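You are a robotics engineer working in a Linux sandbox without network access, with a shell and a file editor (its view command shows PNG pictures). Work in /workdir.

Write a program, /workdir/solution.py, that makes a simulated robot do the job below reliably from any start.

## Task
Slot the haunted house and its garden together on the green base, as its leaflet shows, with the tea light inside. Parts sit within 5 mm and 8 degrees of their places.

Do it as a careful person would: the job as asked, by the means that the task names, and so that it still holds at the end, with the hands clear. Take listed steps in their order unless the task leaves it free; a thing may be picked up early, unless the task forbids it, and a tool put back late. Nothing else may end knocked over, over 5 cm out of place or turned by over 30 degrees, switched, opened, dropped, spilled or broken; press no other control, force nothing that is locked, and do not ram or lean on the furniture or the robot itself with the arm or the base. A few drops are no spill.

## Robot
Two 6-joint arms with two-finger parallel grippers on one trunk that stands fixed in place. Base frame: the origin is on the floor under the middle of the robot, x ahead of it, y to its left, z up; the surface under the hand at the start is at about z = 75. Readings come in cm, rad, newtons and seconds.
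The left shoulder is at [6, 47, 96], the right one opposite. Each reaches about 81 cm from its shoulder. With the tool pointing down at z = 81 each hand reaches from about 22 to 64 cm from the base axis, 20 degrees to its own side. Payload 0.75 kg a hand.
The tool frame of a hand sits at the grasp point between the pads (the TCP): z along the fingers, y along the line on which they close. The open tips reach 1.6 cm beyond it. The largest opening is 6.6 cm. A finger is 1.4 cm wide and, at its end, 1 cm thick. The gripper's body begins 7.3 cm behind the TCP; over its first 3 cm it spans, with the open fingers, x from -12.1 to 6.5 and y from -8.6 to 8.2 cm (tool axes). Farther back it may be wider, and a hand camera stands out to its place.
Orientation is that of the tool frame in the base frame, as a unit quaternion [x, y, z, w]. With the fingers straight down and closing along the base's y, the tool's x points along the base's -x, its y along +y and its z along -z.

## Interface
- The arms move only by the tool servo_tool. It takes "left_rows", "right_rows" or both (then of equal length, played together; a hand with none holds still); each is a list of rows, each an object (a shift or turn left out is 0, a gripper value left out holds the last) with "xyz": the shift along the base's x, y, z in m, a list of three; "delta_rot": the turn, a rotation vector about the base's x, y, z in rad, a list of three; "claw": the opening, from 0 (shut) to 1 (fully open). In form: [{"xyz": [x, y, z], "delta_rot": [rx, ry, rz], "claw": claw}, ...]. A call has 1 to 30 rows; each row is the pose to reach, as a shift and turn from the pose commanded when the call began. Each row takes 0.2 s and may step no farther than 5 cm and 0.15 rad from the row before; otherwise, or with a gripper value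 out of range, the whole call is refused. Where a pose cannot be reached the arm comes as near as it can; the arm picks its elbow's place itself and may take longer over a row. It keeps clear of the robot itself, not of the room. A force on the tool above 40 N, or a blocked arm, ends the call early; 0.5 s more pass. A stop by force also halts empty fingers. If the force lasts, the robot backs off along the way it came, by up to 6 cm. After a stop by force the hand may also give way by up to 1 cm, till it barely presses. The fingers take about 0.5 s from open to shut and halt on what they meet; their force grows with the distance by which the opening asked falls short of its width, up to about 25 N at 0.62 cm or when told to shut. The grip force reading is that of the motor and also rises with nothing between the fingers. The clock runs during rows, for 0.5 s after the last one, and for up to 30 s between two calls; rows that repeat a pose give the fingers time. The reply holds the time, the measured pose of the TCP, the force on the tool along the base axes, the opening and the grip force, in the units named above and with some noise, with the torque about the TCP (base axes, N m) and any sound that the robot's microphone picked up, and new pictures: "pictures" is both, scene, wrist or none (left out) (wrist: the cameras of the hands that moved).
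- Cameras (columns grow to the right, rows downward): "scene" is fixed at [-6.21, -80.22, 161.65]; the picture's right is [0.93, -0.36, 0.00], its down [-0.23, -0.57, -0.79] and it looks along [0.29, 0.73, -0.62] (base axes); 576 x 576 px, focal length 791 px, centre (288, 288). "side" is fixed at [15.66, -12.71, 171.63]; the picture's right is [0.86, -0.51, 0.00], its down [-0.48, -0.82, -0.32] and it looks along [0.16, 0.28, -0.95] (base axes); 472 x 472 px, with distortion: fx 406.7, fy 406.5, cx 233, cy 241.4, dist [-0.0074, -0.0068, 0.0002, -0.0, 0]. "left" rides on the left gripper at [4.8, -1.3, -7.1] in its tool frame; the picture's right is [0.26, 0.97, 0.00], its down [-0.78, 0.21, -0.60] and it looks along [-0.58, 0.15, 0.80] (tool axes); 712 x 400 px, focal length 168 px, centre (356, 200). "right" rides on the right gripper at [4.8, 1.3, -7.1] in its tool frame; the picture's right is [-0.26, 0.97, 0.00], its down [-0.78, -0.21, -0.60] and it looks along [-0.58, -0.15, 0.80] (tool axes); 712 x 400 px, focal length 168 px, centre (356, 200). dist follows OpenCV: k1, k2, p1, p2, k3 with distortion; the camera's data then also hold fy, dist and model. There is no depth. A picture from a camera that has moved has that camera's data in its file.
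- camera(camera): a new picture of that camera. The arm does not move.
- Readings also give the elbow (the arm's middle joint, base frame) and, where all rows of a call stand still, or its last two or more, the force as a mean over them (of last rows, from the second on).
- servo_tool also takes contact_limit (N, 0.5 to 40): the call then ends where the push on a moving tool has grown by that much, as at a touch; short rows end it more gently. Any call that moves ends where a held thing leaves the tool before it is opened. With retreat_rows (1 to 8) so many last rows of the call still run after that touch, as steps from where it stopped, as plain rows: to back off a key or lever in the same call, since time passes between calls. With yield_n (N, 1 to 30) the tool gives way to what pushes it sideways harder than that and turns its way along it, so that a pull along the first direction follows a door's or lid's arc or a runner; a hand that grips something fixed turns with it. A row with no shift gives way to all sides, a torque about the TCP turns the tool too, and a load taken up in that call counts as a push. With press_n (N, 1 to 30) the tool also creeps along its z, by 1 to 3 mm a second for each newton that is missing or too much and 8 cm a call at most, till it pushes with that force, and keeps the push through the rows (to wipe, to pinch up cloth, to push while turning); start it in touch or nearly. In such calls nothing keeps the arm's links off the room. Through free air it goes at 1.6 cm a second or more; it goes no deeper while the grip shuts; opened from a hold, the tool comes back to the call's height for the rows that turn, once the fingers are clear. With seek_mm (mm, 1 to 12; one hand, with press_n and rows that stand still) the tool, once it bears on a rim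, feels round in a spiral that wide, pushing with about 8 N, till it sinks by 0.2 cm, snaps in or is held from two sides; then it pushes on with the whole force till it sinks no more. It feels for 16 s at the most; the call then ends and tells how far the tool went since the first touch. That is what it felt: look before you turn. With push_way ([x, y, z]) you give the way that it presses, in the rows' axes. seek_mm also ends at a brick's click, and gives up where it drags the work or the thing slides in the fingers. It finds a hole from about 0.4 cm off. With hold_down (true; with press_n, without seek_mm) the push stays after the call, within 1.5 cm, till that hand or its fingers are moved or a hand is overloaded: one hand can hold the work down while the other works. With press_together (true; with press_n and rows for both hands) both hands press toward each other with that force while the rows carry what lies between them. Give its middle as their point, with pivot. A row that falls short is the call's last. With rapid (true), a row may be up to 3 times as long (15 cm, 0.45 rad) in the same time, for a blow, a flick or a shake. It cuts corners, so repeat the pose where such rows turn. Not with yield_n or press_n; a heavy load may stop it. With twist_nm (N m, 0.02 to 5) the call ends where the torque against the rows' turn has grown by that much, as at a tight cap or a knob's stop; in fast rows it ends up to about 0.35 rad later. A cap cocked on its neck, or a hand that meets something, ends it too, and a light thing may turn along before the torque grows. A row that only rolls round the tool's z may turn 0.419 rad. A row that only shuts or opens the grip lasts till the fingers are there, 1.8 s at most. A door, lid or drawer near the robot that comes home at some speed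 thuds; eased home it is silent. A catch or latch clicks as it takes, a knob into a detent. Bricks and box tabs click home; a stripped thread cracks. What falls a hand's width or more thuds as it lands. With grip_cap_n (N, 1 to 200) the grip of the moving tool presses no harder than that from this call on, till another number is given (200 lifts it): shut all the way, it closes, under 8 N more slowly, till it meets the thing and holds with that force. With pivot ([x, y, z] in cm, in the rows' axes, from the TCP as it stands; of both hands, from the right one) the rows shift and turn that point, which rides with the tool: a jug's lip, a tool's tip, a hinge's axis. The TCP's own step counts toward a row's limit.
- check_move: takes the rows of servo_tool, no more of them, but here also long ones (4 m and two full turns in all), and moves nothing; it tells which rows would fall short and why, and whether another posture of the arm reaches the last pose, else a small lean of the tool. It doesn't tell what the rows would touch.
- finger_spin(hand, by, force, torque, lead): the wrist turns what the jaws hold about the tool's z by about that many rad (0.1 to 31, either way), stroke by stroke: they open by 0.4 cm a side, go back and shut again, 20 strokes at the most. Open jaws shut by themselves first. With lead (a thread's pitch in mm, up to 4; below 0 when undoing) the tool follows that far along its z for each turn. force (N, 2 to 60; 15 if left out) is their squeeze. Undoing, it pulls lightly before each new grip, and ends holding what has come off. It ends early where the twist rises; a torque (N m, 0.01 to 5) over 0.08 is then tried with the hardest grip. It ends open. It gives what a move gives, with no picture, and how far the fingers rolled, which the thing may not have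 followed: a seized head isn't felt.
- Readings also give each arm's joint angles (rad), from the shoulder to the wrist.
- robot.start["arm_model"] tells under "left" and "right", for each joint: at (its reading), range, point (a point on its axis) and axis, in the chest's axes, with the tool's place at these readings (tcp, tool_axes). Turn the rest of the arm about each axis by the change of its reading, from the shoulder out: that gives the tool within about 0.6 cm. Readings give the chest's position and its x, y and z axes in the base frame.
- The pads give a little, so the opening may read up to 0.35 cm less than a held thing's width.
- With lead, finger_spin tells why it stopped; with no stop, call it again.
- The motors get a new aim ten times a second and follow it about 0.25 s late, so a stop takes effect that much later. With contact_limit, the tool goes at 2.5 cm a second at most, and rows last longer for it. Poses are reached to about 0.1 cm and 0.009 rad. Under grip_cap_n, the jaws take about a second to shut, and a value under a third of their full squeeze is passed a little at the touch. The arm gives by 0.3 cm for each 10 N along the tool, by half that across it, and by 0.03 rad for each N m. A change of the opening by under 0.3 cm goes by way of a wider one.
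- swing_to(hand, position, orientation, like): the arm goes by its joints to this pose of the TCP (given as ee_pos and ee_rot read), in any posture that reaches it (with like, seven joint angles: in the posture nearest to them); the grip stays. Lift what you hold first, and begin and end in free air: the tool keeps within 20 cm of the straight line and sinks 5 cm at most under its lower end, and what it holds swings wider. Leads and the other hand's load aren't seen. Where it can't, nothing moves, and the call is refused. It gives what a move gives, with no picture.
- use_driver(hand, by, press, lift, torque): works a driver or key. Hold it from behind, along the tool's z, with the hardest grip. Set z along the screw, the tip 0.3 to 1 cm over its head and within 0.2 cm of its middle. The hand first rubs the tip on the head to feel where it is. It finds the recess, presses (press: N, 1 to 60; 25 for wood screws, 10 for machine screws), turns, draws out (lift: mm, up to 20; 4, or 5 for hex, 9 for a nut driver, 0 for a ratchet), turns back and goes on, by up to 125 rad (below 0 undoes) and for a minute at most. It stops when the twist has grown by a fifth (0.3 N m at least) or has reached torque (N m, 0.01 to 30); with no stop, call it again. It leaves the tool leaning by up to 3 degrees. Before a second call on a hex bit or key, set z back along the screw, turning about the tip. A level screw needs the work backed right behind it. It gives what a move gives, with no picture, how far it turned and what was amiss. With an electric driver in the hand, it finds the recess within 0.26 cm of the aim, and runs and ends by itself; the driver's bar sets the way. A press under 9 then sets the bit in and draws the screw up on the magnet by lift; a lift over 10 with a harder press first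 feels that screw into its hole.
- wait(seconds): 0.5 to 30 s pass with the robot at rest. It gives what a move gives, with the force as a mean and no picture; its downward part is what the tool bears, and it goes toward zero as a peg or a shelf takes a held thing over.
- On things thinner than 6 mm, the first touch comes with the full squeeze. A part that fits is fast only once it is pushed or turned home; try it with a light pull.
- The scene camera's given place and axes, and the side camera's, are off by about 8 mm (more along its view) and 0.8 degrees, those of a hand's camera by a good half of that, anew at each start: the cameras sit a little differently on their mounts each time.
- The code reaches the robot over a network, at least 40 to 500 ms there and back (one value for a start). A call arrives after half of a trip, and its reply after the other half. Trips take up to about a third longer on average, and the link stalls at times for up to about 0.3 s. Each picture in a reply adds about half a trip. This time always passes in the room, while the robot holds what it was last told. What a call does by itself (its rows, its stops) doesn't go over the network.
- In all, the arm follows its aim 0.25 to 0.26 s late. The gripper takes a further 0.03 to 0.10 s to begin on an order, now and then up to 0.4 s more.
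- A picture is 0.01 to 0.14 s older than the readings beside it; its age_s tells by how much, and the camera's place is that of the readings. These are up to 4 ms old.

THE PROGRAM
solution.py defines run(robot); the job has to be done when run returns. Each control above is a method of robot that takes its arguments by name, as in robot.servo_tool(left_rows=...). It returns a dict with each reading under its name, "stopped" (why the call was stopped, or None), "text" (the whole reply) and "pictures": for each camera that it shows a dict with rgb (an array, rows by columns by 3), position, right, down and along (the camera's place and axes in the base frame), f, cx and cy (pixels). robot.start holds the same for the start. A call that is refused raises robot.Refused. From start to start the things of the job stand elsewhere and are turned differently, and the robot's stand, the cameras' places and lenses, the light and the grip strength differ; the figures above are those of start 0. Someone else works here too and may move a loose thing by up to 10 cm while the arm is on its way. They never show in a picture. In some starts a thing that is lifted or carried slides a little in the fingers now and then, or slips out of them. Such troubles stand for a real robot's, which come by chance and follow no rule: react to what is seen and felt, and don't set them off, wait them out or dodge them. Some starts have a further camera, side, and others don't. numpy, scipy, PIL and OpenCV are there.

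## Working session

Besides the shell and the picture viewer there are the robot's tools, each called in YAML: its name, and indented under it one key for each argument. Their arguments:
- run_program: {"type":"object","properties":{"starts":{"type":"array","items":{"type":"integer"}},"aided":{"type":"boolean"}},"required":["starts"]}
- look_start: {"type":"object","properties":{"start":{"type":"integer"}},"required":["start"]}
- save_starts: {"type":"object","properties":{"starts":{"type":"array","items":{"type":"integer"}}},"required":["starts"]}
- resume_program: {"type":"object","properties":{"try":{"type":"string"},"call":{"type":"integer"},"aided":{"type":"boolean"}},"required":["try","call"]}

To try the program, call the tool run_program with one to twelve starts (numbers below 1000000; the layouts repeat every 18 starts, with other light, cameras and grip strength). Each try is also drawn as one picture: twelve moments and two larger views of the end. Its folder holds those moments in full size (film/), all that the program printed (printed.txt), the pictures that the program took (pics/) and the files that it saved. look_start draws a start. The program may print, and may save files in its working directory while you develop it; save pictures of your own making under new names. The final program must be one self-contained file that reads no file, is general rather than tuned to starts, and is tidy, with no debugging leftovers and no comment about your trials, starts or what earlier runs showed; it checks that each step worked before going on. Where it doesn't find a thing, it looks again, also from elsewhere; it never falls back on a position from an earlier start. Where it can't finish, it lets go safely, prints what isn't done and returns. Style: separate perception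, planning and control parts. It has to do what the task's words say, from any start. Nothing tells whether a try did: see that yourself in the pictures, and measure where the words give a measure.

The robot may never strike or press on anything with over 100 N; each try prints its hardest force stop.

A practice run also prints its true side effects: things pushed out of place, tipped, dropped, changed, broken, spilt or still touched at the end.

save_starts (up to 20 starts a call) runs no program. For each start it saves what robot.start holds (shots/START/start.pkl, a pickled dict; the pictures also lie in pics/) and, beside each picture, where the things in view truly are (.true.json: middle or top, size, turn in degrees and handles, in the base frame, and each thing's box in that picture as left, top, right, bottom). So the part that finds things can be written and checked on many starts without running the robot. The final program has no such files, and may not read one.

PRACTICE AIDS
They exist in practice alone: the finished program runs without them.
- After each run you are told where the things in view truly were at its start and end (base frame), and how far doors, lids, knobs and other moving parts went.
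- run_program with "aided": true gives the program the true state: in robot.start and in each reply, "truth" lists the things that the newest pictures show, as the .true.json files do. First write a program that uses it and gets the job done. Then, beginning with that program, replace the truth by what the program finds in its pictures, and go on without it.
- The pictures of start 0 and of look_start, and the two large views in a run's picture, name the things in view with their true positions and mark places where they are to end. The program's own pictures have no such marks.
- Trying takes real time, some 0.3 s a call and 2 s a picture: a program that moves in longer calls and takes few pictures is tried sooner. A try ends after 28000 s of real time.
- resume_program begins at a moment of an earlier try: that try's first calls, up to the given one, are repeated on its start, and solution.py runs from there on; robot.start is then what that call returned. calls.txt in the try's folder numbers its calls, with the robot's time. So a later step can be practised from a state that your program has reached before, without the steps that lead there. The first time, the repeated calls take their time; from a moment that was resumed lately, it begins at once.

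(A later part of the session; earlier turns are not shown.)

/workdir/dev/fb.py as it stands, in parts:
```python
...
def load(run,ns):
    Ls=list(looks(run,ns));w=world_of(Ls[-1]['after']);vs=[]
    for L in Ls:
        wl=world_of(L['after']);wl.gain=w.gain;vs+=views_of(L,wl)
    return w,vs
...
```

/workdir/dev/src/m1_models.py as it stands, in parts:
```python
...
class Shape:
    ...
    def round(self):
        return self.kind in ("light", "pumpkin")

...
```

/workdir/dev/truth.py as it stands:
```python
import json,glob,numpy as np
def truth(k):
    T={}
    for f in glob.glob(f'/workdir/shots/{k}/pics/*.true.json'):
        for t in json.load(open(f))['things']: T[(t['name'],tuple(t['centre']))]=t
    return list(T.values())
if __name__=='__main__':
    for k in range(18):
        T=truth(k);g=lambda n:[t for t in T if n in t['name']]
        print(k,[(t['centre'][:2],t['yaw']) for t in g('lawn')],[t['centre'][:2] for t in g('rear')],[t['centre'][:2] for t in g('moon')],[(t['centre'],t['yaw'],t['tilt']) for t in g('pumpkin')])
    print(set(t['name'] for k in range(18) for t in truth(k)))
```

```bash
cd /workdir; for d in runs/013_start* runs/014_start*; do echo -n "${d:5} "; awk '/put roof .* True/{p=1} /===== bat/{p=0} p' $d/printed.txt | grep -E "look|line" | tail -5 | sed -E 's/.*in base (\[[^]]*\]).*/L\1/; s/.*got (\[[^]]*\]) force \[[^,]*,[^,]*, ([^]]*)\].*/g\1 \2/; s/ +/ /g' | tr '\n' ' '; awk '/===== bat/{p=1} /===== forked/{p=0} p' $d/printed.txt | grep -E "look" | tail -1 | sed -E 's/.*in base (\[[^]]*\] \[[^]]*\]).*/BAT\1/; s/ +/ /g'; done; python3 dev/truth.py | cut -c1-260
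```

```text
013_start18 g[-0.02 0.03 -0.63] 1.4 g[ 0.21 -0.1 -0.16] 8.5 g[ 0. 0.03 -0.06] 10.6 L[ 3.2 -0.02 10.39] L[ 3.19 -0.01 10.39] BAT[ 3.28 0. 10.84] [ 0.18 0.25 -0.61]
013_start21 g[ 0.01 0.03 -0.85] 2.3 g[ 0.04 -0.04 -0.81] 4.7 g[ 0.2 -0.07 -0.06] 15.3 L[ 3.25 0.02 10.39] L[ 3.16 0. 10.41] BAT[ 3.2 -0.01 10.9 ] [-0.71 -0.09 -0.99]
013_start23 g[-0.01 -0. -0.58] 0.9 g[ 0.11 -0.04 -0.39] 3.0 g[ 0.11 -0.06 -0.07] 9.3 L[ 3.12 -0.03 10.41] L[ 3.22 -0. 10.39] BAT[ 3.32 -0.03 10.87] [-0.12 -0.79 0.14]
013_start25 g[ 0.02 -0.06 -0.79] 1.6 g[-0.02 -0.02 -0.77] 2.5 g[ 0.3 0.07 -0.09] 11.8 L[ 3.18 0.02 10.39] L[ 3.18 0.04 10.39] BAT[ 3.13 -0.06 10.83] [0.05 0.16 0.15]
013_start29 g[-0.02 0.02 -0.74] 0.8 g[ 0.06 -0.07 -0.22] 7.0 g[ 0.03 -0.04 0.04] 12.1 L[ 3.31 0. 10.36] L[ 3.35 0.03 10.34] BAT[ 3.25 0.04 10.86] [-0.52 -0.01 0.45]
013_start34 g[-0.03 0.03 -0.79] 1.6 g[ 0.25 0.04 -0.21] 7.8 g[ 0.08 -0.04 0.03] 10.3 L[ 3.25 -0.01 10.43] L[ 3.36 0.05 10.4 ] BAT[ 3.38 0.01 10.82] [ 0.23 -0.17 -0.12]
014_start20 g[ 0.07 -0.09 -0.28] 3.1 g[-0. -0.11 -0.13] 8.9 g[ 0.06 -0.01 0.06] 10.4 L[ 3.09 0. 10.4 ] L[ 3.05 0.02 10.41] BAT[ 3.12 0.09 10.89] [ 0.81 -1.05 0.76]
014_start22 g[ 0.03 -0.03 -0.77] 3.5 g[ 0.15 0.06 -0.2 ] 13.5 g[-0.03 0.03 -0.06] 14.6 L[ 3.24 0.04 10.4 ] L[ 3.16 0.05 10.41] BAT[ 3.16 0.04 10.91] [-0.45 -0.1 -0.67]
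014_start26 g[-0.01 0.02 -0.71] 1.4 g[ 0.07 -0.09 -0.27] 9.9 g[0. 0. 0.] 11.6 L[ 3.22 0.02 10.41] L[ 3.11 0.01 10.43] BAT[ 3.17 0.03 10.92] [-0.06 0.46 -0.15]
014_start27 g[-0.07 0.05 -0.51] 1.7 g[ 0.07 0.03 -0.36] 3.3 g[ 0.04 -0.05 -0.09] 7.6 L[ 3.01 0.04 10.39] L[ 3.02 0.04 10.4 ] BAT[ 3.01 0.03 10.88] [-0.44 -0.48 -2.16]
014_start28 g[-0.08 0.18 -0.94] 1.6 g[ 0.13 -0.15 -0.57] 5.9 g[ 0.08 -0.1 -0.09] 11.2 L[ 3.14 -0.01 10.4 ] L[ 3.06 0.01 10.4 ] BAT[ 3.16 -0.01 10.95] [-0.4 0.5 -1.25]
014_start30 g[ 0.02 0.25 -1.01] 0.7 g[ 0.1 -0.3 -0.6] 5.5 g[ 0.15 -0.05 -0.03] 11.0 L[ 3.34 0.06 10.4 ] L[ 3.36 0.06 10.38] BAT[ 3.26 -0.02 10.86] [-0.83 0.48 0.25]
014_start31 g[ 0. -0.01 -0.86] 2.4 g[ 0.06 -0.02 -0.55] 6.8 g[ 0.12 -0.02 -0.09] 15.3 L[ 3.22 0.03 10.38] L[ 3.16 0.06 10.4 ] BAT[ 3.26 0.06 10.87] [ 0.39 0.09 -0.62]
014_start32 g[ 0.05 -0.02 -0.67] 3.6 g[ 0.29 0.17 -0.18] 8.2 g[ 0.03 -0.04 -0. ] 7.0 L[ 3.42 0.01 10.44] L[ 3.35 0.02 10.4 ] BAT[ 3.37 -0.06 10.85] [-0.23 -0.05 2.54]
014_start33 g[-0. 0.01 -0.66] 1.6 g[ 0.11 -0.07 -0.71] 5.2 g[ 0.12 0.04 -0.11] 12.4 L[ 2.92 -0.1 10.49] L[ 3. 0.04 10.37] BAT[ 2.97 0.08 10.88] [-0.21 -0.15 -0.54]
014_start35 g[-0.06 0.03 -0.82] 1.1 g[ 0.01 -0.01 -0.8 ] 2.5 g[ 0.15 -0.02 -0.06] 8.7 L[ 3.16 0.03 10.41] L[ 3.13 -0.01 10.43] BAT[ 3.07 0.09 10.87] [ 0.21 0.26 179.28]
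014_start37 g[ 0. -0.03 -0.72] 1.1 g[ 0.22 0.07 -0.28] 6.1 g[ 0.09 -0.03 -0.02] 7.4 L[ 3.49 -0.04 10.45] L[ 3.38 0.02 10.42] BAT[ 3.39 -0.01 10.88] [-0.25 0.21 0.13]
014_start42 g[-0.02 0.14 -0.95] 1.2 g[ 0.11 -0.13 -0.59] 4.6 g[ 0.11 -0.08 -0.05] 16.0 L[ 3.32 0.06 10.4 ] L[ 3.26 0.07 10.4 ] BAT[ 3.33 0.02 10.87] [-0.8 0.39 -0.97]
0 [([32.9, 8.3], -92.0)] [[47.5, 34.5]] [[48.4, -14.0]] [([51.8, 4.3, 76.8], -88.0, 0), ([26.4, -21.0, 76.8], 132.0, 0)]
1 [([42.5, 10.5], -97.0)] [[57.5, 34.5]] [[58.4, -14.0]] [([31.2, -24.6, 76.3], 67.0, 48), ([54.1, -24.5, 76.8], -38.0, 0)]
2 [([37.9, 10.9], -84.0)] [[52.5, 34.5]] [[53.4, -14.0]] [([56.2, -25.8, 76.8], -94.0, 0), ([29.0, -15.8, 76.8], 98.0, 0)]
3 [([32.7, 16.2], -88.0)] [[47.5, 39.5]] [[48.4, -9.0]] [([24.1, -15.5, 76.8], -108.0, 0), ([47.6, -19.3, 76.3], 131.0, 48)]
4 [([37.5, 14.0], -86.0)] [[52.5, 39.5]] [[53.4, -9.0]] [([60.2, -10.7, 76.8], -122.0, 0), ([56.4, 0.5, 76.8], 57.0, 0)]
5 [([42.6, 12.0], -90.0)] [[57.5, 34.5]] [[58.4, -14.0]] [([65.3, -23.5, 76.4], -99.0, 47), ([63.6, -8.0, 76.3], -96.0, 104)]
6 [([28.4, 16.5], -90.0)] [[42.5, 39.5]] [[43.4, -9.0]] [([19.9, -4.2, 76.3], 129.0, 48), ([34.2, -20.6, 76.8], 35.0, 0)]
7 [([37.3, 11.3], -84.0)] [[52.5, 34.5]] [[53.4, -14.0]] [([56.9, -24.1, 76.8], 4.0, 0), ([29.4, -14.9, 76.4], -94.0, 116)]
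8 [([31.6, 10.4], -93.0)] [[47.5, 34.5]] [[48.4, -14.0]] [([24.5, -12.8, 76.8], 52.0, 0), ([56.2, -15.9, 76.3], -75.0, 48)]
9 [([37.6, 12.9], -95.0)] [[52.5, 34.5]] [[53.4, -14.0]] [([36.5, -23.7, 76.8], -168.0, 0), ([30.9, -10.6, 76.8], -56.0, 0)]
10 [([32.2, 11.8], -95.0)] [[47.5, 34.5]] [[48.4, -14.0]] [([28.1, -25.5, 76.3], 158.0, 48), ([24.9, -16.0, 76.8], 86.0, 0)]
11 [([33.2, 10.8], -92.0)] [[47.5, 34.5]] [[48.4, -14.0]] [([34.7, -23.6, 76.8], 166.0, 0), ([47.9, 3.9, 76.8], 13.0, 0)]
12 [([37.1, 15.4], -89.0)] [[52.5, 39.5]] [[53.4, -9.0]] [([29.0, -3.6, 76.8], 111.0, 0), ([29.1, -13.7, 76.8], 129.0, 0)]
13 [([31.8, 18.9], -88.0)] [[47.5, 39.5]] [[48.4, -9.0]] [([27.1, -1.8, 76.8], 121.0, 0), ([26.5, -13.3, 76.8], -136.0, 0)]
14 [([41.3, 11.5], -91.0)] [[57.5, 34.5]] [[58.4, -14.0]] [([53.3, -24.8, 76.8], -154.0, 0), ([33.6, -14.9, 76.8], 108.0, 0)]
15 [([31.5, 13.3], -90.0)] [[47.5, 34.5]] [[48.4, -14.0]] [([48.2, -26.0, 76.8], 152.0, 0), ([39.8, -25.9, 76.8], 125.0, 0)]
16 [([43.7, 9.0], -89.0)] [[57.5, 34.5]] [[58.4, -14.0]] [([34.3, -9.9, 76.8], -151.0, 0), ([32.4, -17.7, 76.8], -64.0, 0)]
17 [([38.4, 11.5], -90.0)] [[52.5, 34.5]] [[53.4, -14.0]] [([57.3, -20.6, 76.8], -59.0, 0), ([29.1, -12.5, 76.8], -85.0, 0)]
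{'plywood bat', 'tall tree', 'door house wall', 'plywood gravestone', 'garden gate', 'plywood ghost', 'picket fence', 'rear house wall', 'forked tree', 'short house wall', 'wooden pumpkin', 'slotted lawn base', 'plywood moon'}
```

```bash
cd /workdir; python3 - <<'E'
import pickle,numpy as np
np.set_printoptions(precision=2,suppress=True,linewidth=200)
o=[e for e in pickle.load(open('/workdir/dev/i2.pkl','rb')) if np.abs(e['dip'][:2]).max()<1 and abs(e['dip'][2])<0.7 and e['h']<1.25 and e['end'][2]>-1.5]
for kind in('plate','pump'):
  s=[e for e in o if ('pump' in e['name'])==(kind=='pump')]
  x=np.array([e['dip'][0] for e in s]);y=np.array([e['dip'][1]*(1 if e['side']=='right' else -1) for e in s]);ok=np.array([e['ok'] for e in s])
  print(kind,len(s),ok.mean())
  for nm,v in(('x',x),('y out',y)):
    b=[-1,-.25,-.18,-.12,-.06,0,.06,.12,.18,.25,1]
    print(' ',nm,' '.join(f"[{lo:.2f}:{ok[(v>=lo)&(v<hi)].sum()}/{((v>=lo)&(v<hi)).sum()}]" for lo,hi in zip(b,b[1:])))
  for cx,cy,lx,ly in((0,0,.13,.17),(-.03,-.07,.13,.17),(-.04,-.08,.15,.2),(-.04,-.08,.12,.15)):
    m=(abs(x-cx)<lx)&(abs(y-cy)<ly);print('  ',cx,cy,lx,ly,m.mean().round(2),ok[m].mean().round(2),ok[~m].mean().round(2))
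dq=np.array([e['dq'] for e in o])*1000
for side in('left','right'):
    m=np.array([e['side']==side for e in o]);print(side,dq[m].mean(0),dq[m].std(0))
print((np.abs(dq)>2).mean(0))
E
```

```text
plate 226 0.8185840707964602
  x [-1.00:0/1] [-0.25:7/10] [-0.18:13/15] [-0.12:51/52] [-0.06:69/73] [0.00:22/29] [0.06:18/25] [0.12:4/15] [0.18:1/6] [0.25:0/0]
  y out [-1.00:9/10] [-0.25:10/10] [-0.18:23/24] [-0.12:38/39] [-0.06:39/44] [0.00:31/36] [0.06:21/29] [0.12:10/20] [0.18:3/10] [0.25:1/4]
   0 0 0.13 0.17 0.71 0.9 0.62
   -0.03 -0.07 0.13 0.17 0.67 0.95 0.55
   -0.04 -0.08 0.15 0.2 0.75 0.94 0.45
   -0.04 -0.08 0.12 0.15 0.58 0.97 0.61
pump 63 0.7301587301587301
  x [-1.00:0/0] [-0.25:0/0] [-0.18:5/6] [-0.12:6/9] [-0.06:15/16] [0.00:8/11] [0.06:7/12] [0.12:0/0] [0.18:1/4] [0.25:4/5]
  y out [-1.00:4/4] [-0.25:0/0] [-0.18:6/8] [-0.12:8/9] [-0.06:7/10] [0.00:8/10] [0.06:4/7] [0.12:4/4] [0.18:1/3] [0.25:4/8]
   0 0 0.13 0.17 0.6 0.82 0.6
   -0.03 -0.07 0.13 0.17 0.59 0.78 0.65
   -0.04 -0.08 0.15 0.2 0.6 0.79 0.64
   -0.04 -0.08 0.12 0.15 0.54 0.79 0.66
left [ 0.02 13.31  1.2   0.36 -2.61 -0.36] [1.2  6.23 2.67 4.35 3.98 5.01]
right [-0.12  5.93  3.27  0.8  -3.68 -0.73] [0.76 3.82 5.23 4.43 5.42 5.32]
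[0.17 0.92 0.49 0.63 0.79 0.61]
```

```bash
cd /workdir; wc -l dev/src/*; cat dev/src/m0*.py dev/src/m1*.py
```

```text
   185 dev/src/m0_geometry.py
   412 dev/src/m1_models.py
   662 dev/src/m2_perception.py
   472 dev/src/m3_planning.py
   154 dev/src/m4_control.py
   450 dev/src/m5_job.py
  2335 total
"""Builds the haunted house kit on its green base, in the order of the leaflet.

The file has five parts: geometry, the models of kit and hands, perception, planning and control,
followed by the job that ties them together. Lengths are in cm, poses are 4 x 4 matrices and a
twist is a shift followed by a rotation vector.
"""

import contextlib
import copy
import functools
import itertools
from dataclasses import dataclass, replace

import cv2
import numpy as np
from scipy.ndimage import gaussian_filter, gaussian_filter1d
from scipy.spatial import cKDTree
from scipy.spatial.transform import Rotation
from scipy.special import ndtr

# ==================================================================================================
# Geometry
# ==================================================================================================

UP = np.array([0.0, 0.0, 1.0])
CROSS = np.cross(np.eye(3), np.eye(3)[:, None]).reshape(3, 9)


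def pose(x=0.0, y=0.0, z=0.0, yaw=0.0, pitch=0.0, roll=0.0):
    """A pose from a position and turns about z, the new y and the new x, in degrees."""
    result = np.eye(4)
    result[:3, 3] = x, y, z
    if yaw or pitch or roll:
        result[:3, :3] = Rotation.from_euler("ZYX", [yaw, pitch, roll], degrees=True).as_matrix()
    return result


def from_twist(twist):
    result = np.eye(4)
    result[:3, :3] = cv2.Rodrigues(np.array(twist[3:], float))[0]
    result[:3, 3] = twist[:3]
    return result


def to_twist(motion):
    return np.r_[motion[:3, 3], Rotation.from_matrix(motion[:3, :3]).as_rotvec()]


def inverse(frame):
    result = np.eye(4)
    result[:3, :3] = frame[:3, :3].T
    result[:3, 3] = -frame[:3, :3].T @ frame[:3, 3]
    return result


def apply(frame, points):
    return np.asarray(points) @ frame[:3, :3].T + frame[:3, 3]


def moved(frame, shift):
    """The pose shifted along the base's axes."""
    result = frame.copy()
    result[:3, 3] += shift
    return result


def skew(vectors):
    """The matrices of the cross product with these vectors."""
    return (vectors @ CROSS).reshape(*np.shape(vectors), 3)


def adjoint(frame):
    """Carries a twist from the frame's own axes and origin to those of its parent."""
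    turn = frame[:3, :3]
    return np.block([[turn, skew(frame[:3, 3]) @ turn], [np.zeros((3, 3)), turn]])


def unit(vectors):
    return vectors / (np.linalg.norm(vectors, axis=-1, keepdims=True) + 1e-12)


def angle_between(first, second):
    """In degrees."""
    return float(np.degrees(np.arccos(np.clip(unit(first) @ unit(second), -1, 1))))


def spread(shift, turn):
    """The six deviations of a pose, from shifts in cm and turns in degrees (one or three each)."""
    return np.r_[np.broadcast_to(shift, 3), np.radians(np.broadcast_to(turn, 3))]


class Solid:
    """A rigid piece made of flat faces, each (corners, material, layer).

    Corners run counterclockwise as seen from outside. A higher layer is painted over a lower one.
    """

    def __init__(self, faces, convex=False):
        loops = [np.asarray(face[0], float) for face in faces]
        self.convex = convex
        self.corners = np.concatenate(loops)
        self.first = np.cumsum([0] + [len(loop) for loop in loops])
        self.material = np.array([face[1] for face in faces])
        self.layer = np.array([face[2] for face in faces])
        self.centre = np.array([loop.mean(0) for loop in loops])
        self.normal = unit(np.array([np.cross(loop, np.roll(loop, -1, 0)).sum(0) for loop in loops]))
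        self.offset = (self.normal * self.centre).sum(1)
        self._sample_edges(loops)

    def _sample_edges(self, loops, pitch=0.25):
        points, steps, owners = [], [], []
        for index, loop in enumerate(loops):
            for start, end in zip(loop, np.roll(loop, -1, 0)):
                count = max(1, round(np.linalg.norm(end - start) / pitch))
                points.append(start + np.outer((np.arange(count) + 0.5) / count, end - start))
                steps.append(np.tile((end - start) / count, (count, 1)))
                owners.append(np.full(count, index))
        self.edge_point, self.edge_step = np.concatenate(points), np.concatenate(steps)
        self.edge_face = np.concatenate(owners)

    def surface(self, pitch, margin=0.0):
        """Points spread over the faces, with the index of the face that shows at each."""
        points, owners = [np.zeros((0, 3))], [np.zeros(0, int)]
        for index, normal in enumerate(self.normal):
            loop = self.corners[self.first[index]:self.first[index + 1]]
            along = unit(loop[1] - loop[0])
            axes = np.array([along, np.cross(normal, along)])
            flat = ((loop - self.centre[index]) @ axes.T).astype(np.float32)
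            grid = [np.arange(np.ceil(low / pitch), high / pitch) * pitch
                    for low, high in zip(flat.min(0), flat.max(0))]
            inside = [spot for spot in itertools.product(*grid)
                      if cv2.pointPolygonTest(flat, tuple(map(float, spot)), True) >= margin]
            if inside:
                points.append(self.centre[index] + np.array(inside) @ axes)
                owners.append(np.full(len(inside), index))
        points, owners = np.concatenate(points), np.concatenate(owners)
        for index in np.flatnonzero(self.layer == DECAL_LAYER):
            loop = self.corners[self.first[index]:self.first[index + 1]]
            inward = np.cross(self.normal[index], np.roll(loop, -1, 0) - loop)
            within = (((points[:, None] - loop) * inward).sum(2) > 0).all(1)
            owners[within & (np.abs(points @ self.normal[index] - self.offset[index]) < 0.01)] = index
        return points, owners

    def distance(self, points):
        """A lower bound of the distance to a convex solid; negative inside it."""
        return (self.normal @ points.T - self.offset[:, None]).max(0)


SIDE_LAYER, CAP_LAYER, DECAL_LAYER = range(3)


def loft(rings, material, caps=None, decals=(), frame=np.eye(4), convex=True):
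    """The solid through loops of equal length that run counterclockwise about its direction."""
    rings = [apply(frame, ring) for ring in rings]
    faces = [([low[k - 1], low[k], high[k], high[k - 1]], material, SIDE_LAYER)
             for low, high in zip(rings, rings[1:]) for k in range(len(low))]
    caps = material if caps is None else caps
    faces += [(rings[0][::-1], caps, CAP_LAYER), (rings[-1], caps, CAP_LAYER)]
    faces += [(apply(frame, loop), paint, DECAL_LAYER) for loop, paint in decals]
    return Solid(faces, convex)


def level(outline, z):
    return np.c_[np.asarray(outline, float), np.full(len(outline), z)]


def rectangle(x0, x1, y0, y1):
    x0, x1 = sorted((x0, x1))
    y0, y1 = sorted((y0, y1))
    return np.array([(x0, y0), (x1, y0), (x1, y1), (x0, y1)], float)


def arc(x, y, radius, start=0.0, end=360.0, count=16):
    angles = np.radians(np.linspace(start, end, count, endpoint=end - start < 360))
    return np.c_[x + radius * np.cos(angles), y + radius * np.sin(angles)]


def box(x0, x1, y0, y1, z0, z1, material, frame=np.eye(4)):
    return loft([level(rectangle(x0, x1, y0, y1), z) for z in (z0, z1)], material, frame=frame)


def lathe(profile, material, count=16):
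    """The solid of revolution about z through (radius, height) pairs."""
    swell = 1 / np.cos(np.pi / count / 1.5)
    return loft([level(arc(0, 0, swell * radius, count=count), z) for radius, z in profile], material)


# ==================================================================================================
# Models of the kit and of the hands
# ==================================================================================================

TABLE_Z = 75.0
SIDES = ("left", "right")

# OPEN stands for whatever the models don't cover, HIDDEN for the robot's own bulk.
(OPEN, HIDDEN, FINGER, GREEN, SAND, SLOT, BURNT, RECESS, PINE, OAK, DOWEL, PURPLE, YELLOW, MOON, ORANGE,
 BARK, BLACK, GREY, WHITE, SLATE, FLAME, STEM, PAPER) = range(23)
COLOURS = np.array([
    (170, 165, 160), (70, 64, 58), (80, 72, 64), (150, 175, 96), (235, 212, 160), (42, 32, 22),
    (95, 65, 45), (84, 63, 49), (235, 192, 140), (190, 150, 102), (160, 128, 90), (145, 86, 134),
    (260, 196, 82), (290, 250, 112), (240, 122, 55), (145, 97, 63), (75, 62, 55), (152, 140, 130),
    (255, 235, 216), (70, 62, 58), (300, 240, 150), (120, 115, 45), (270, 250, 232)], np.float32)

PLY = 0.3
BOARD = 1.5
TAB_DEPTH = 1.0
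MOUTH = 0.57
PLATE_AXES = np.array([[0, 0, 1, 0], [1, 0, 0, 0], [0, 1, 0, 0], [0, 0, 0, 1]], float)


@dataclass
class Shape:
    """What a thing looks like and how it may be held.

    A plate stands in its own y-z plane with its shoulders at z = 0. `pinches` are the (y, z) places
    for the finger tips on its face, and `waists` the (y, z, width) places for a grip on its edges.
    `foot` is the half width and the lowest z of what goes into a slot. `rests` are the ways in which
    it may lie on a level surface, as the turn about its y in degrees. `width` is what the fingers span.
    """

    solids: list
    kind: str = "fixture"
    pinches: tuple = ()
    waists: tuple = ()
    foot: tuple = (0.0, 0.0)
    rests: tuple = (0,)
    width: float = PLY

    @property
    def round(self):
        return self.kind in ("light", "pumpkin")

    def __post_init__(self):
        self.corners = np.concatenate([solid.corners for solid in self.solids])
        self.centre = (self.corners.min(0) + self.corners.max(0)) / 2
        points = np.concatenate([solid.edge_point for solid in self.solids] +
                                [solid.surface(0.5)[0] for solid in self.solids] + [self.corners])
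        self.points = points[np.unique(np.round(points / 0.3), axis=0, return_index=True)[1]]
        self.radius = np.linalg.norm(self.corners - self.centre, axis=1).max()

    def skin(self):
        """Samples of the surface as rows of point, normal, material and area; rare colours count more."""
        pitch, rows = self.radius / (5 if self.round else 11), []
        for solid in self.solids:
            points, faces = solid.surface(pitch, 0.02)
            rows.append(np.c_[points, solid.normal[faces], solid.material[faces],
                              np.full(len(faces), pitch ** 2)])
        rows = np.concatenate(rows)
        for material in np.unique(rows[:, 6]):
            rows[rows[:, 6] == material, 7] /= max(np.mean(rows[:, 6] == material), 0.03) ** 0.35
        return rows[rows[:, 6] != OPEN]


def resting(shape, tip, yaw=0.0):
    """The pose of a shape, tipped over by so many degrees, with its centre over the origin."""
    turn = pose(yaw=yaw, pitch=tip)
    x, y, _ = apply(turn, shape.centre)
    return moved(turn, [-x, -y, -apply(turn, shape.corners)[:, 2].min()])


def mirrored(*pieces):
    """The whole outline from the pieces of its right half, which run from bottom to top."""
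    half = np.concatenate([np.asarray(piece, float).reshape(-1, 2) for piece in pieces])
    return np.r_[half, (half * [-1, 1])[::-1][half[::-1, 0] > 1e-6]]


def tab(half_width, middle=0.0):
    """The outline of a chamfered tab; of one in the middle, only the right half."""
    right = np.array([(half_width - 0.15, -TAB_DEPTH), (half_width, -0.75), (half_width, 0)])
    return np.r_[right[::-1] * [-1, 1], right] + [middle, 0] if middle else right


def window(middle, half_width, bottom, top):
    return np.r_[[(middle - half_width, bottom), (middle + half_width, bottom)],
                 arc(middle, top - half_width, half_width, 0, 180, 7)]


def plywood(outline, paint, decals=(), frame=np.eye(4)):
    """A plate cut from plywood, painted alike on both faces and burnt at the edges."""
    both = [(level(loop, PLY / 2), colour) for loop, colour in decals]
    both += [(level(loop, -PLY / 2)[::-1], colour) for loop, colour in decals]
    return loft([level(outline, z) for z in (-PLY / 2, PLY / 2)], BURNT, paint, both,
                frame @ PLATE_AXES, convex=False)


def plate(outline, paint, decals, pinches, waists):
    lowest = outline[:, 1].min()
    foot = np.abs(outline[outline[:, 1] < lowest + 0.5, 0]).max(), lowest
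    return Shape([plywood(outline, paint, decals)], "plate", pinches, waists, foot, (90, 0))


def plates():
    """The flat parts of the kit."""
    gable = [(5.2, 0), (5.2, 6.2), (4.42, 6.83), (4.19, 6.3), (4.19, 3.1), (3.81, 3.1), (3.81, 6.3),
             (3.58, 6.85), (3.58, 7.51), (0, 10.4)]
    gable_pinches = ((0, 8.2), (1.6, 7.2), (-1.6, 7.2))
    pickets = [[(y + 0.35, 2.1), (y + 0.35, 2.55), (y, 3.0), (y - 0.35, 2.55), (y - 0.35, 2.1)]
               for y in (3.85, 2.75, 1.65, 0.55)]
    both = (-1, 1)
    return {
        "rear wall": plate(
            mirrored(tab(2.2), gable), PURPLE,
            [(window(1.72 * s, 0.82, 2.58, 5.4), YELLOW) for s in both],
            gable_pinches, ((0, -0.55, 4.4),)),
        "door wall": plate(
            mirrored(tab(0.8, 2.4), gable), PURPLE,
            [(window(2.52 * s, 0.62, 2.16, 4.62), YELLOW) for s in both] +
            [(window(0, 1.12, 0.04, 4.05), ORANGE), (arc(0, 7.0, 1.12), YELLOW)],
            gable_pinches, ((2.4, -0.55, 1.6), (-2.4, -0.55, 1.6))),
        "side wall": plate(
            mirrored([(2.78, 0), (3.01, 0.55), (3.01, 3.1), (3.39, 3.1), (3.39, 0.55), (3.62, 0),
                      (4.4, 0), (4.4, 6.6)]), PURPLE,
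            [(window(1.1 * s, 0.68, 2.17, 5.05), YELLOW) for s in both], ((0, 4.7),), ()),
        "fence": plate(
            mirrored(tab(2.8), [(4.2, 0)], *pickets), WHITE,
            [(rectangle(1.1 * k - 0.2, 1.1 * k + 0.2, 0.75, 1.6), OPEN) for k in range(-3, 4)],
            ((0, 1.2), (2.2, 1.7), (-2.2, 1.7)), ((0, -0.5, 5.6),)),
        "moon": plate(
            mirrored(tab(1.0), [(1.5, 0), (0.38, 0.8)], arc(0, 8.8, 2.31, -80.5, 90, 14)), MOON,
            [(mirrored([(1.48, 0), (0.38, 0.8)]), BLACK), (rectangle(-0.38, 0.38, 0.8, 6.5), BLACK)],
            ((0, 8.6),), ((0, 8.8, 4.6),)),
        "forked tree": plate(
            mirrored(tab(1.2), [(1.7, 0), (0.85, 0.8), (0.8, 4.42), (2.0, 6.3), (3.05, 7.25),
                                (2.8, 7.6), (2.1, 7.0), (2.03, 8.25), (2.8, 9.25), (2.55, 9.5),
                                (1.97, 8.95), (1.87, 9.8), (1.32, 9.8), (1.6, 6.85), (0.45, 5.15),
                                (0.19, 4.8), (0.19, 2.2)]), BARK, [],
            ((0, 3.4), (1.75, 6.3), (-1.75, 6.3)), ((0, 3.5, 1.6),)),
        "tall tree": plate(
            mirrored([(0.19, 2.2), (0.19, 0.55), (0.42, 0), (1.7, 0), (0.84, 0.85), (0.7, 5.58),
                      (2.45, 6.7), (2.9, 8.8), (2.38, 8.92), (2.03, 7.05), (0.52, 6.08),
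                      (0.1, 10.8)]), BARK, [],
            ((0, 7.4), (0, 9.0), (2.2, 6.8), (-2.2, 6.8)), ((0, 4.6, 1.55),)),
        "ghost": plate(
            mirrored(tab(1.4), [(2.0, 0), (1.6, 2.22), (2.2, 3.2)], arc(0, 4.2, 1.41, -23, 90, 7)),
            WHITE, [(arc(0, 3.5, 0.3, count=8), BLACK)] +
            [(arc(0.5 * s, 4.45, 0.24, count=8), BLACK) for s in both], ((0, 3.6),), ((0, 4.2, 2.8),)),
        "gate": plate(
            mirrored(tab(1.64), [(2.2, 0)], arc(0, 2.4, 2.21, 0, 90, 7)), ORANGE,
            [(rectangle(0.7 * k - 0.12, 0.7 * k + 0.12, 0.6, top), BLACK)
             for k, top in zip(range(-2, 3), (3.15, 3.65, 3.8, 3.65, 3.15))],
            ((0, 2.9), (0, 3.3)), ((0, 2.0, 4.4),)),
        "gravestone": plate(
            mirrored(tab(0.8), [(1.4, 0)], arc(0, 2.4, 1.41, 0, 90, 6)), GREY,
            [(rectangle(-0.15, 0.15, 1.15, 3.0), BLACK), (rectangle(-0.7, 0.7, 2.15, 2.45), BLACK)],
            ((0, 2.0),), ((0, 2.0, 2.8),)),
        "bat": plate(
            mirrored([(0.19, 0.78), (0.19, 0.35), (0.38, 0), (0.62, 0), (0.68, 1.3), (1.3, 1.68),
                      (1.9, 1.45), (2.25, 2.0), (2.9, 2.02), (2.45, 3.27), (1.5, 3.0), (0.6, 2.48),
                      (0.5, 3.2), (0.2, 2.8)]), BLACK, [],
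            ((0, 2.05), (1.25, 1.6), (-1.25, 1.6)), ((0, 0.6, 1.3),)),
    }


RIDGE = 0.386
CREST = 1.8
EAVES = 4.89


def roof():
    """Two slabs, a keel and a notched crest. The ridge runs along y, with the origin under it."""
    slabs = [loft([level([(0, 0), (6.05, -EAVES), (6.24, -4.656), (0, RIDGE)], z) for z in (-4.6, 4.6)],
                  SLATE, BURNT, frame=pose(yaw=yaw) @ PLATE_AXES) for yaw in (90, -90)]
    keel = loft([level(rectangle(-0.85, 0.85, -y, y), z) for y, z in ((2.4, -1.75), (2.95, -0.7))], DOWEL)
    crest = plywood(mirrored([(3.2, -0.1), (3.2, CREST), (0.42, CREST), (0.19, CREST - 0.55),
                              (0.19, CREST - 1.0)]), ORANGE, frame=pose(z=RIDGE))
    return Shape(slabs + [keel, crest], "roof", ((0, RIDGE + 0.35),))


def tea_light():
    return Shape([lathe([(1.88, 0), (1.88, 1.68)], WHITE, 24),
                  lathe([(0.25, 1.95), (0.42, 2.55), (0.3, 3.15), (0.06, 3.8)], FLAME, 8)],
                 "light", ((0, 1.3), (0, 1.6)), width=3.8)


PEG = 0.8


def pumpkin():
    """The origin is where the peg leaves the body."""
    return Shape([lathe([(0.5, 0), (1.15, 0.3), (1.38, 0.95), (1.32, 1.5), (1.02, 2.05)], ORANGE),
                  lathe([(0.16, -PEG), (0.29, -0.6), (0.29, 0.02)], DOWEL, 8),
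                  lathe([(0.2, 2.03), (0.17, 2.8)], STEM, 8)],
                 "pumpkin", ((0, 1.1),), foot=(0.29, -PEG), rests=(0, 48, 110), width=2.76)


def board(half_x, half_y, paint, sides, decals):
    """A slab with its origin in the middle of its top."""
    outline = rectangle(-half_x, half_x, -half_y, half_y)
    return Shape([loft([level(outline, z) for z in (-BOARD, 0)], sides, paint,
                       [(level(loop, 0), colour) for loop, colour in decals])])


def slot_marks(slots, width):
    """The dark openings of slots, each given as (x, y, half the length of the tab that it takes)."""
    lip = width / 2 - 0.12
    return [(rectangle(x - width / 2, x + width / 2, y - half - lip, y + half + lip), SLOT)
            for x, y, half in slots]


SLOTS = {
    "base": ((6.4, -10.3, 1.0), (6.2, 0, 2.2), (4.3, 10, 1.2), (1.0, -10.3, 1.4), (-0.2, 2.4, 0.8),
             (-0.2, -2.4, 0.8), (-2.8, 10, 0.8), (-7.4, 7.8, 2.8), (-7.4, -7.8, 2.8), (-7.4, 0, 1.64)),
    "wall rack": ((10.5, 0, 2.2), (6.3, 2.4, 0.8), (6.3, -2.4, 0.8), (2.1, 0, 4.4), (-2.1, 0, 4.4),
                  (-6.3, 0, 2.8), (-10.5, 0, 2.8)),
    "garden rack": ((8.8, 0, 1.0), (4.6, 4.2, 1.2), (4.6, -4.4, 1.7), (0.4, 4.2, 1.64), (0.4, -4.0, 1.4),
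                    (-3.8, 4.2, 0.8), (-3.8, -3.8, 0.68)),
}
HOLES = {"base": ((-3.9, 4.2), (-3.9, -5.2)), "wall rack": (), "garden rack": ((-8.6, 3.0), (-8.6, -3.0))}
RECESS_DEPTH = 0.4
LEAFLET_LEAN = 31.0


def fixtures():
    holes = {name: [(arc(x, y, 0.46 if name == "base" else 0.34, count=10), SLOT) for x, y in spots]
             for name, spots in HOLES.items()}
    path = [([(-8.95, -1.9), (-0.33, -0.97), (-0.33, 0.97), (-8.95, 1.9)], SAND)]
    recess = [(arc(3, 0, 2.03, count=24), RECESS)]
    return {
        "base": board(8.97, 13.47, GREEN, SLOT,
                      path + recess + holes["base"] + slot_marks(SLOTS["base"], MOUTH)),
        "wall rack": board(12.55, 6.0, OAK, DOWEL, slot_marks(SLOTS["wall rack"], 0.36)),
        "garden rack": board(10.8, 8.0, PINE, DOWEL,
                             holes["garden rack"] + slot_marks(SLOTS["garden rack"], 0.36)),
        "leaflet": Shape([box(0, 0.3, -21.4, 21.4, 0, 31.2, PAPER, pose(pitch=LEAFLET_LEAN))]),
    }


def kit():
    """The shape of every thing by its name."""
    shapes = {**fixtures(), **plates(), "roof": roof(), "tea light": tea_light(), "pumpkin": pumpkin()}
    for name in ("side wall", "fence", "pumpkin"):
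        shapes["first " + name] = shapes["second " + name] = shapes.pop(name)
    return shapes


SHAPES = kit()

# The rack in which each plate comes, and its place there.
RACKED = {
    "rear wall": ("wall rack", pose(10.5, 0)),
    "door wall": ("wall rack", pose(6.3, 0)),
    "first side wall": ("wall rack", pose(2.1, 0, -TAB_DEPTH)),
    "second side wall": ("wall rack", pose(-2.1, 0, -TAB_DEPTH)),
    "first fence": ("wall rack", pose(-6.3, 0)),
    "second fence": ("wall rack", pose(-10.5, 0)),
    "moon": ("garden rack", pose(8.8, 0)),
    "forked tree": ("garden rack", pose(4.6, 4.2)),
    "tall tree": ("garden rack", pose(4.6, -4.4, -TAB_DEPTH)),
    "gate": ("garden rack", pose(0.4, 4.2)),
    "ghost": ("garden rack", pose(0.4, -4.0)),
    "gravestone": ("garden rack", pose(-3.8, 4.2)),
    "bat": ("garden rack", pose(-3.8, -3.8, -0.9)),
}

# The steps of the leaflet: each part with its place on the base, whose x points to its rear.
STEPS = {
    "tea light": pose(3, 0, -RECESS_DEPTH),
    "door wall": pose(-0.2, 0),
    "rear wall": pose(6.2, 0),
    "first side wall": pose(3, -4, yaw=90),
    "second side wall": pose(3, 4, yaw=90),
    "roof": pose(3, 0, 10.4, yaw=90),
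    "bat": pose(3, 0, 10.4 + RIDGE + CREST - 1.78),
    "forked tree": pose(4.3, 10),
    "tall tree": pose(4.3, 10, yaw=90),
    "gravestone": pose(-2.8, 10),
    "ghost": pose(1.0, -10.3),
    "moon": pose(6.4, -10.3),
    "first pumpkin": pose(-3.9, 4.2),
    "second pumpkin": pose(-3.9, -5.2),
    "gate": pose(-7.4, 0),
    "first fence": pose(-7.4, -7.8),
    "second fence": pose(-7.4, 7.8),
}

# The parts that are set on another part, and those that have to wait for another one.
SUPPORT = {"bat": "roof", "tall tree": "forked tree"}
NEEDS = {**dict(zip(list(STEPS)[1:7], STEPS)), **SUPPORT}

# How far above its place a part first meets what guides it in, if not by the length of a tab.
ENTRY = {"tea light": RECESS_DEPTH, "first side wall": 6.85, "second side wall": 6.85, "roof": 1.8, "bat": 1.78,
         "tall tree": 5.3, "first pumpkin": PEG, "second pumpkin": PEG}

# The hand, in its tool frame. A finger is given by rows of z, its two x and its inner and outer y.
MAX_GAP = 6.6
TIP = np.array([0.35, 0.0, 1.63])
FINGER_TIP = ((-1.5, -1.233, 1.47, 0.3, 1.5), (1.63, -0.138, 0.837, 0.0, 0.194))
FINGER_NECK = ((-5.5, -2.8, 3.3, 0.1, 2.75), (-1.5, -1.28, 1.55, 0.25, 1.56))
FINGER_ROOT = ((-7.3, -2.4, 2.6, 0.2, 2.9), (-5.5, -2.8, 3.3, 0.1, 2.75))


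def finger(rows, sign, material):
    return loft([level(rectangle(x0, x1, sign * y0, sign * y1), z) for z, x0, x1, y0, y1 in rows], material)


FINGERS = {sign: (finger(FINGER_TIP, sign, FINGER), finger(FINGER_NECK, sign, HIDDEN),
                  finger(FINGER_ROOT, sign, HIDDEN)) for sign in (-1, 1)}
PALM = (box(-3.6, 3.6, -8.4, 8.4, -10.9, -7.3, HIDDEN),
        box(-12.1, -3.6, -4.5, 4.5, -15.0, -9.5, HIDDEN),
        box(-3.6, 3.6, -3.6, 3.6, -23.0, -10.9, HIDDEN))
CAMERA_HOUSING = {"left": box(3.0, 6.5, -3.2, 0.2, -9.8, -6.9, HIDDEN),
                  "right": box(3.0, 6.5, -0.2, 3.2, -9.8, -6.9, HIDDEN)}
CAMERA_MOUNT = {"left": from_twist([4.8, -1.3, -7.1, -0.5440, -0.4188, 1.2640]),
                "right": from_twist([4.8, 1.3, -7.1, -0.4489, -0.5823, 1.7595])}
FOREARM = box(-3.5, 3.5, -3.5, 3.5, -3.0, 33.0, HIDDEN)
STAND = box(-20.0, 17.7, -62.0, 62.0, 60.0, 83.7, HIDDEN)
ARM_FOOT = (lathe([(10.0, -13.0), (10.0, -7.6), (5.3, -3.4)], HIDDEN), lathe([(5.5, -8.0), (5.0, 4.0)], HIDDEN))


def finger_solids(gap):
    """The pieces of both fingers with their poses in the tool frame."""
    return [(solid, pose(y=sign * gap / 2)) for sign in (-1, 1) for solid in FINGERS[sign]]


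def hand_solids(side, gap):
    return finger_solids(gap) + [(solid, np.eye(4)) for solid in (*PALM, CAMERA_HOUSING[side])]


class Chain:
    """The kinematics of one arm, whose last three axes meet in the wrist."""

    JOINTS = [0, 1, 3, 4, 5, 6]

    def __init__(self, model, chest):
        self.home = np.array(model["at"])[self.JOINTS]
        self.limits = np.array(model["range"])[self.JOINTS]
        self.point = np.array(model["point"])[self.JOINTS] + chest
        self.axis = unit(np.array(model["axis"])[self.JOINTS])
        self.tool = pose(*(np.array(model["tcp"]) + chest))
        self.tool[:3, :3] = Rotation.from_matrix(np.array(model["tool_axes"]).T).as_matrix()
        self.shoulder, self.elbow, self.wrist = self.point[[1, 2, 4]]

    def links(self, joints):
        """How far each link has moved from its pose in the model."""
        motion, result = np.eye(4), []
        for axis, point, angle in zip(self.axis, self.point, joints - self.home):
            turn = from_twist(np.r_[0, 0, 0, axis * angle])
            turn[:3, 3] = point - turn[:3, :3] @ point
            motion = motion @ turn
            result.append(motion)
        return result

    def forward(self, joints):
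        return self.links(joints)[-1] @ self.tool

    def twists(self, joints):
        """The twist of the tool, about the base's origin, for a turn of each joint."""
        links = np.array(self.links(joints))
        axes = np.einsum("jab,jb->ja", links[:, :3, :3], self.axis)
        points = np.einsum("jab,jb->ja", links[:, :3, :3], self.point) + links[:, :3, 3]
        return np.r_[np.cross(points, axes).T, axes.T]

    def swung(self, joints, height):
        """The joints after the shoulder alone has raised the tool by this height."""
        shoulder = self.twists(joints)[:, 1]
        rise = (shoulder[:3] + np.cross(shoulder[3:], self.forward(joints)[:3, 3]))[2]
        return joints + np.eye(6)[1] * height / rise

    def forearm(self, joints):
        """A frame at the elbow whose z points to the wrist."""
        along = unit(self.wrist - self.elbow)
        frame = pose(*self.elbow)
        frame[:3, :3] = np.c_[self.axis[2], np.cross(along, self.axis[2]), along]
        return self.links(joints)[2] @ frame

    def _turn_onto(self, joint, start, end):
        axis = self.axis[joint]
        return np.arctan2(axis @ skew(start) @ end, start @ end - (axis @ start) * (axis @ end))

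    def _turn(self, joint, angle):
        return cv2.Rodrigues(self.axis[joint] * angle)[0]

    def _wrapped(self, joint, change):
        return (self.home[joint] + change + np.pi) % (2 * np.pi) - np.pi

    def solve(self, tool):
        """The joints for a tool pose, elbow up and wrist bent down; None where it is too far."""
        motion = tool @ inverse(self.tool)
        reach = apply(motion, self.wrist) - self.shoulder
        upper, lower = self.elbow - self.shoulder, self.wrist - self.elbow
        cosine = (reach @ reach - upper @ upper - lower @ lower) / (
            2 * np.linalg.norm(upper) * np.linalg.norm(lower))
        if abs(cosine) >= 1:
            return None
        waist = self._turn_onto(0, skew(self.axis[1]) @ UP, reach)
        elbow = np.arccos(cosine) - self._turn_onto(2, upper, lower)
        turn = self._turn(0, waist)
        lift = self._turn_onto(1, upper + self._turn(2, elbow) @ lower, turn.T @ reach)
        rest = (turn @ self._turn(1, lift) @ self._turn(2, elbow)).T @ motion[:3, :3]
        aim = rest @ self.axis[5]
        pitch = np.arccos(np.clip(aim @ self.axis[3], -1, 1)) - self.home[4]
        roll = self._turn_onto(3, self._turn(4, pitch) @ self.axis[5], aim)
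        rest = (self._turn(3, roll) @ self._turn(4, pitch)).T @ rest
        spin = self._turn_onto(5, self.axis[4], rest @ self.axis[4])
        changes = waist, lift, elbow, roll, pitch, spin
        return np.array([self._wrapped(joint, change) for joint, change in enumerate(changes)])
```

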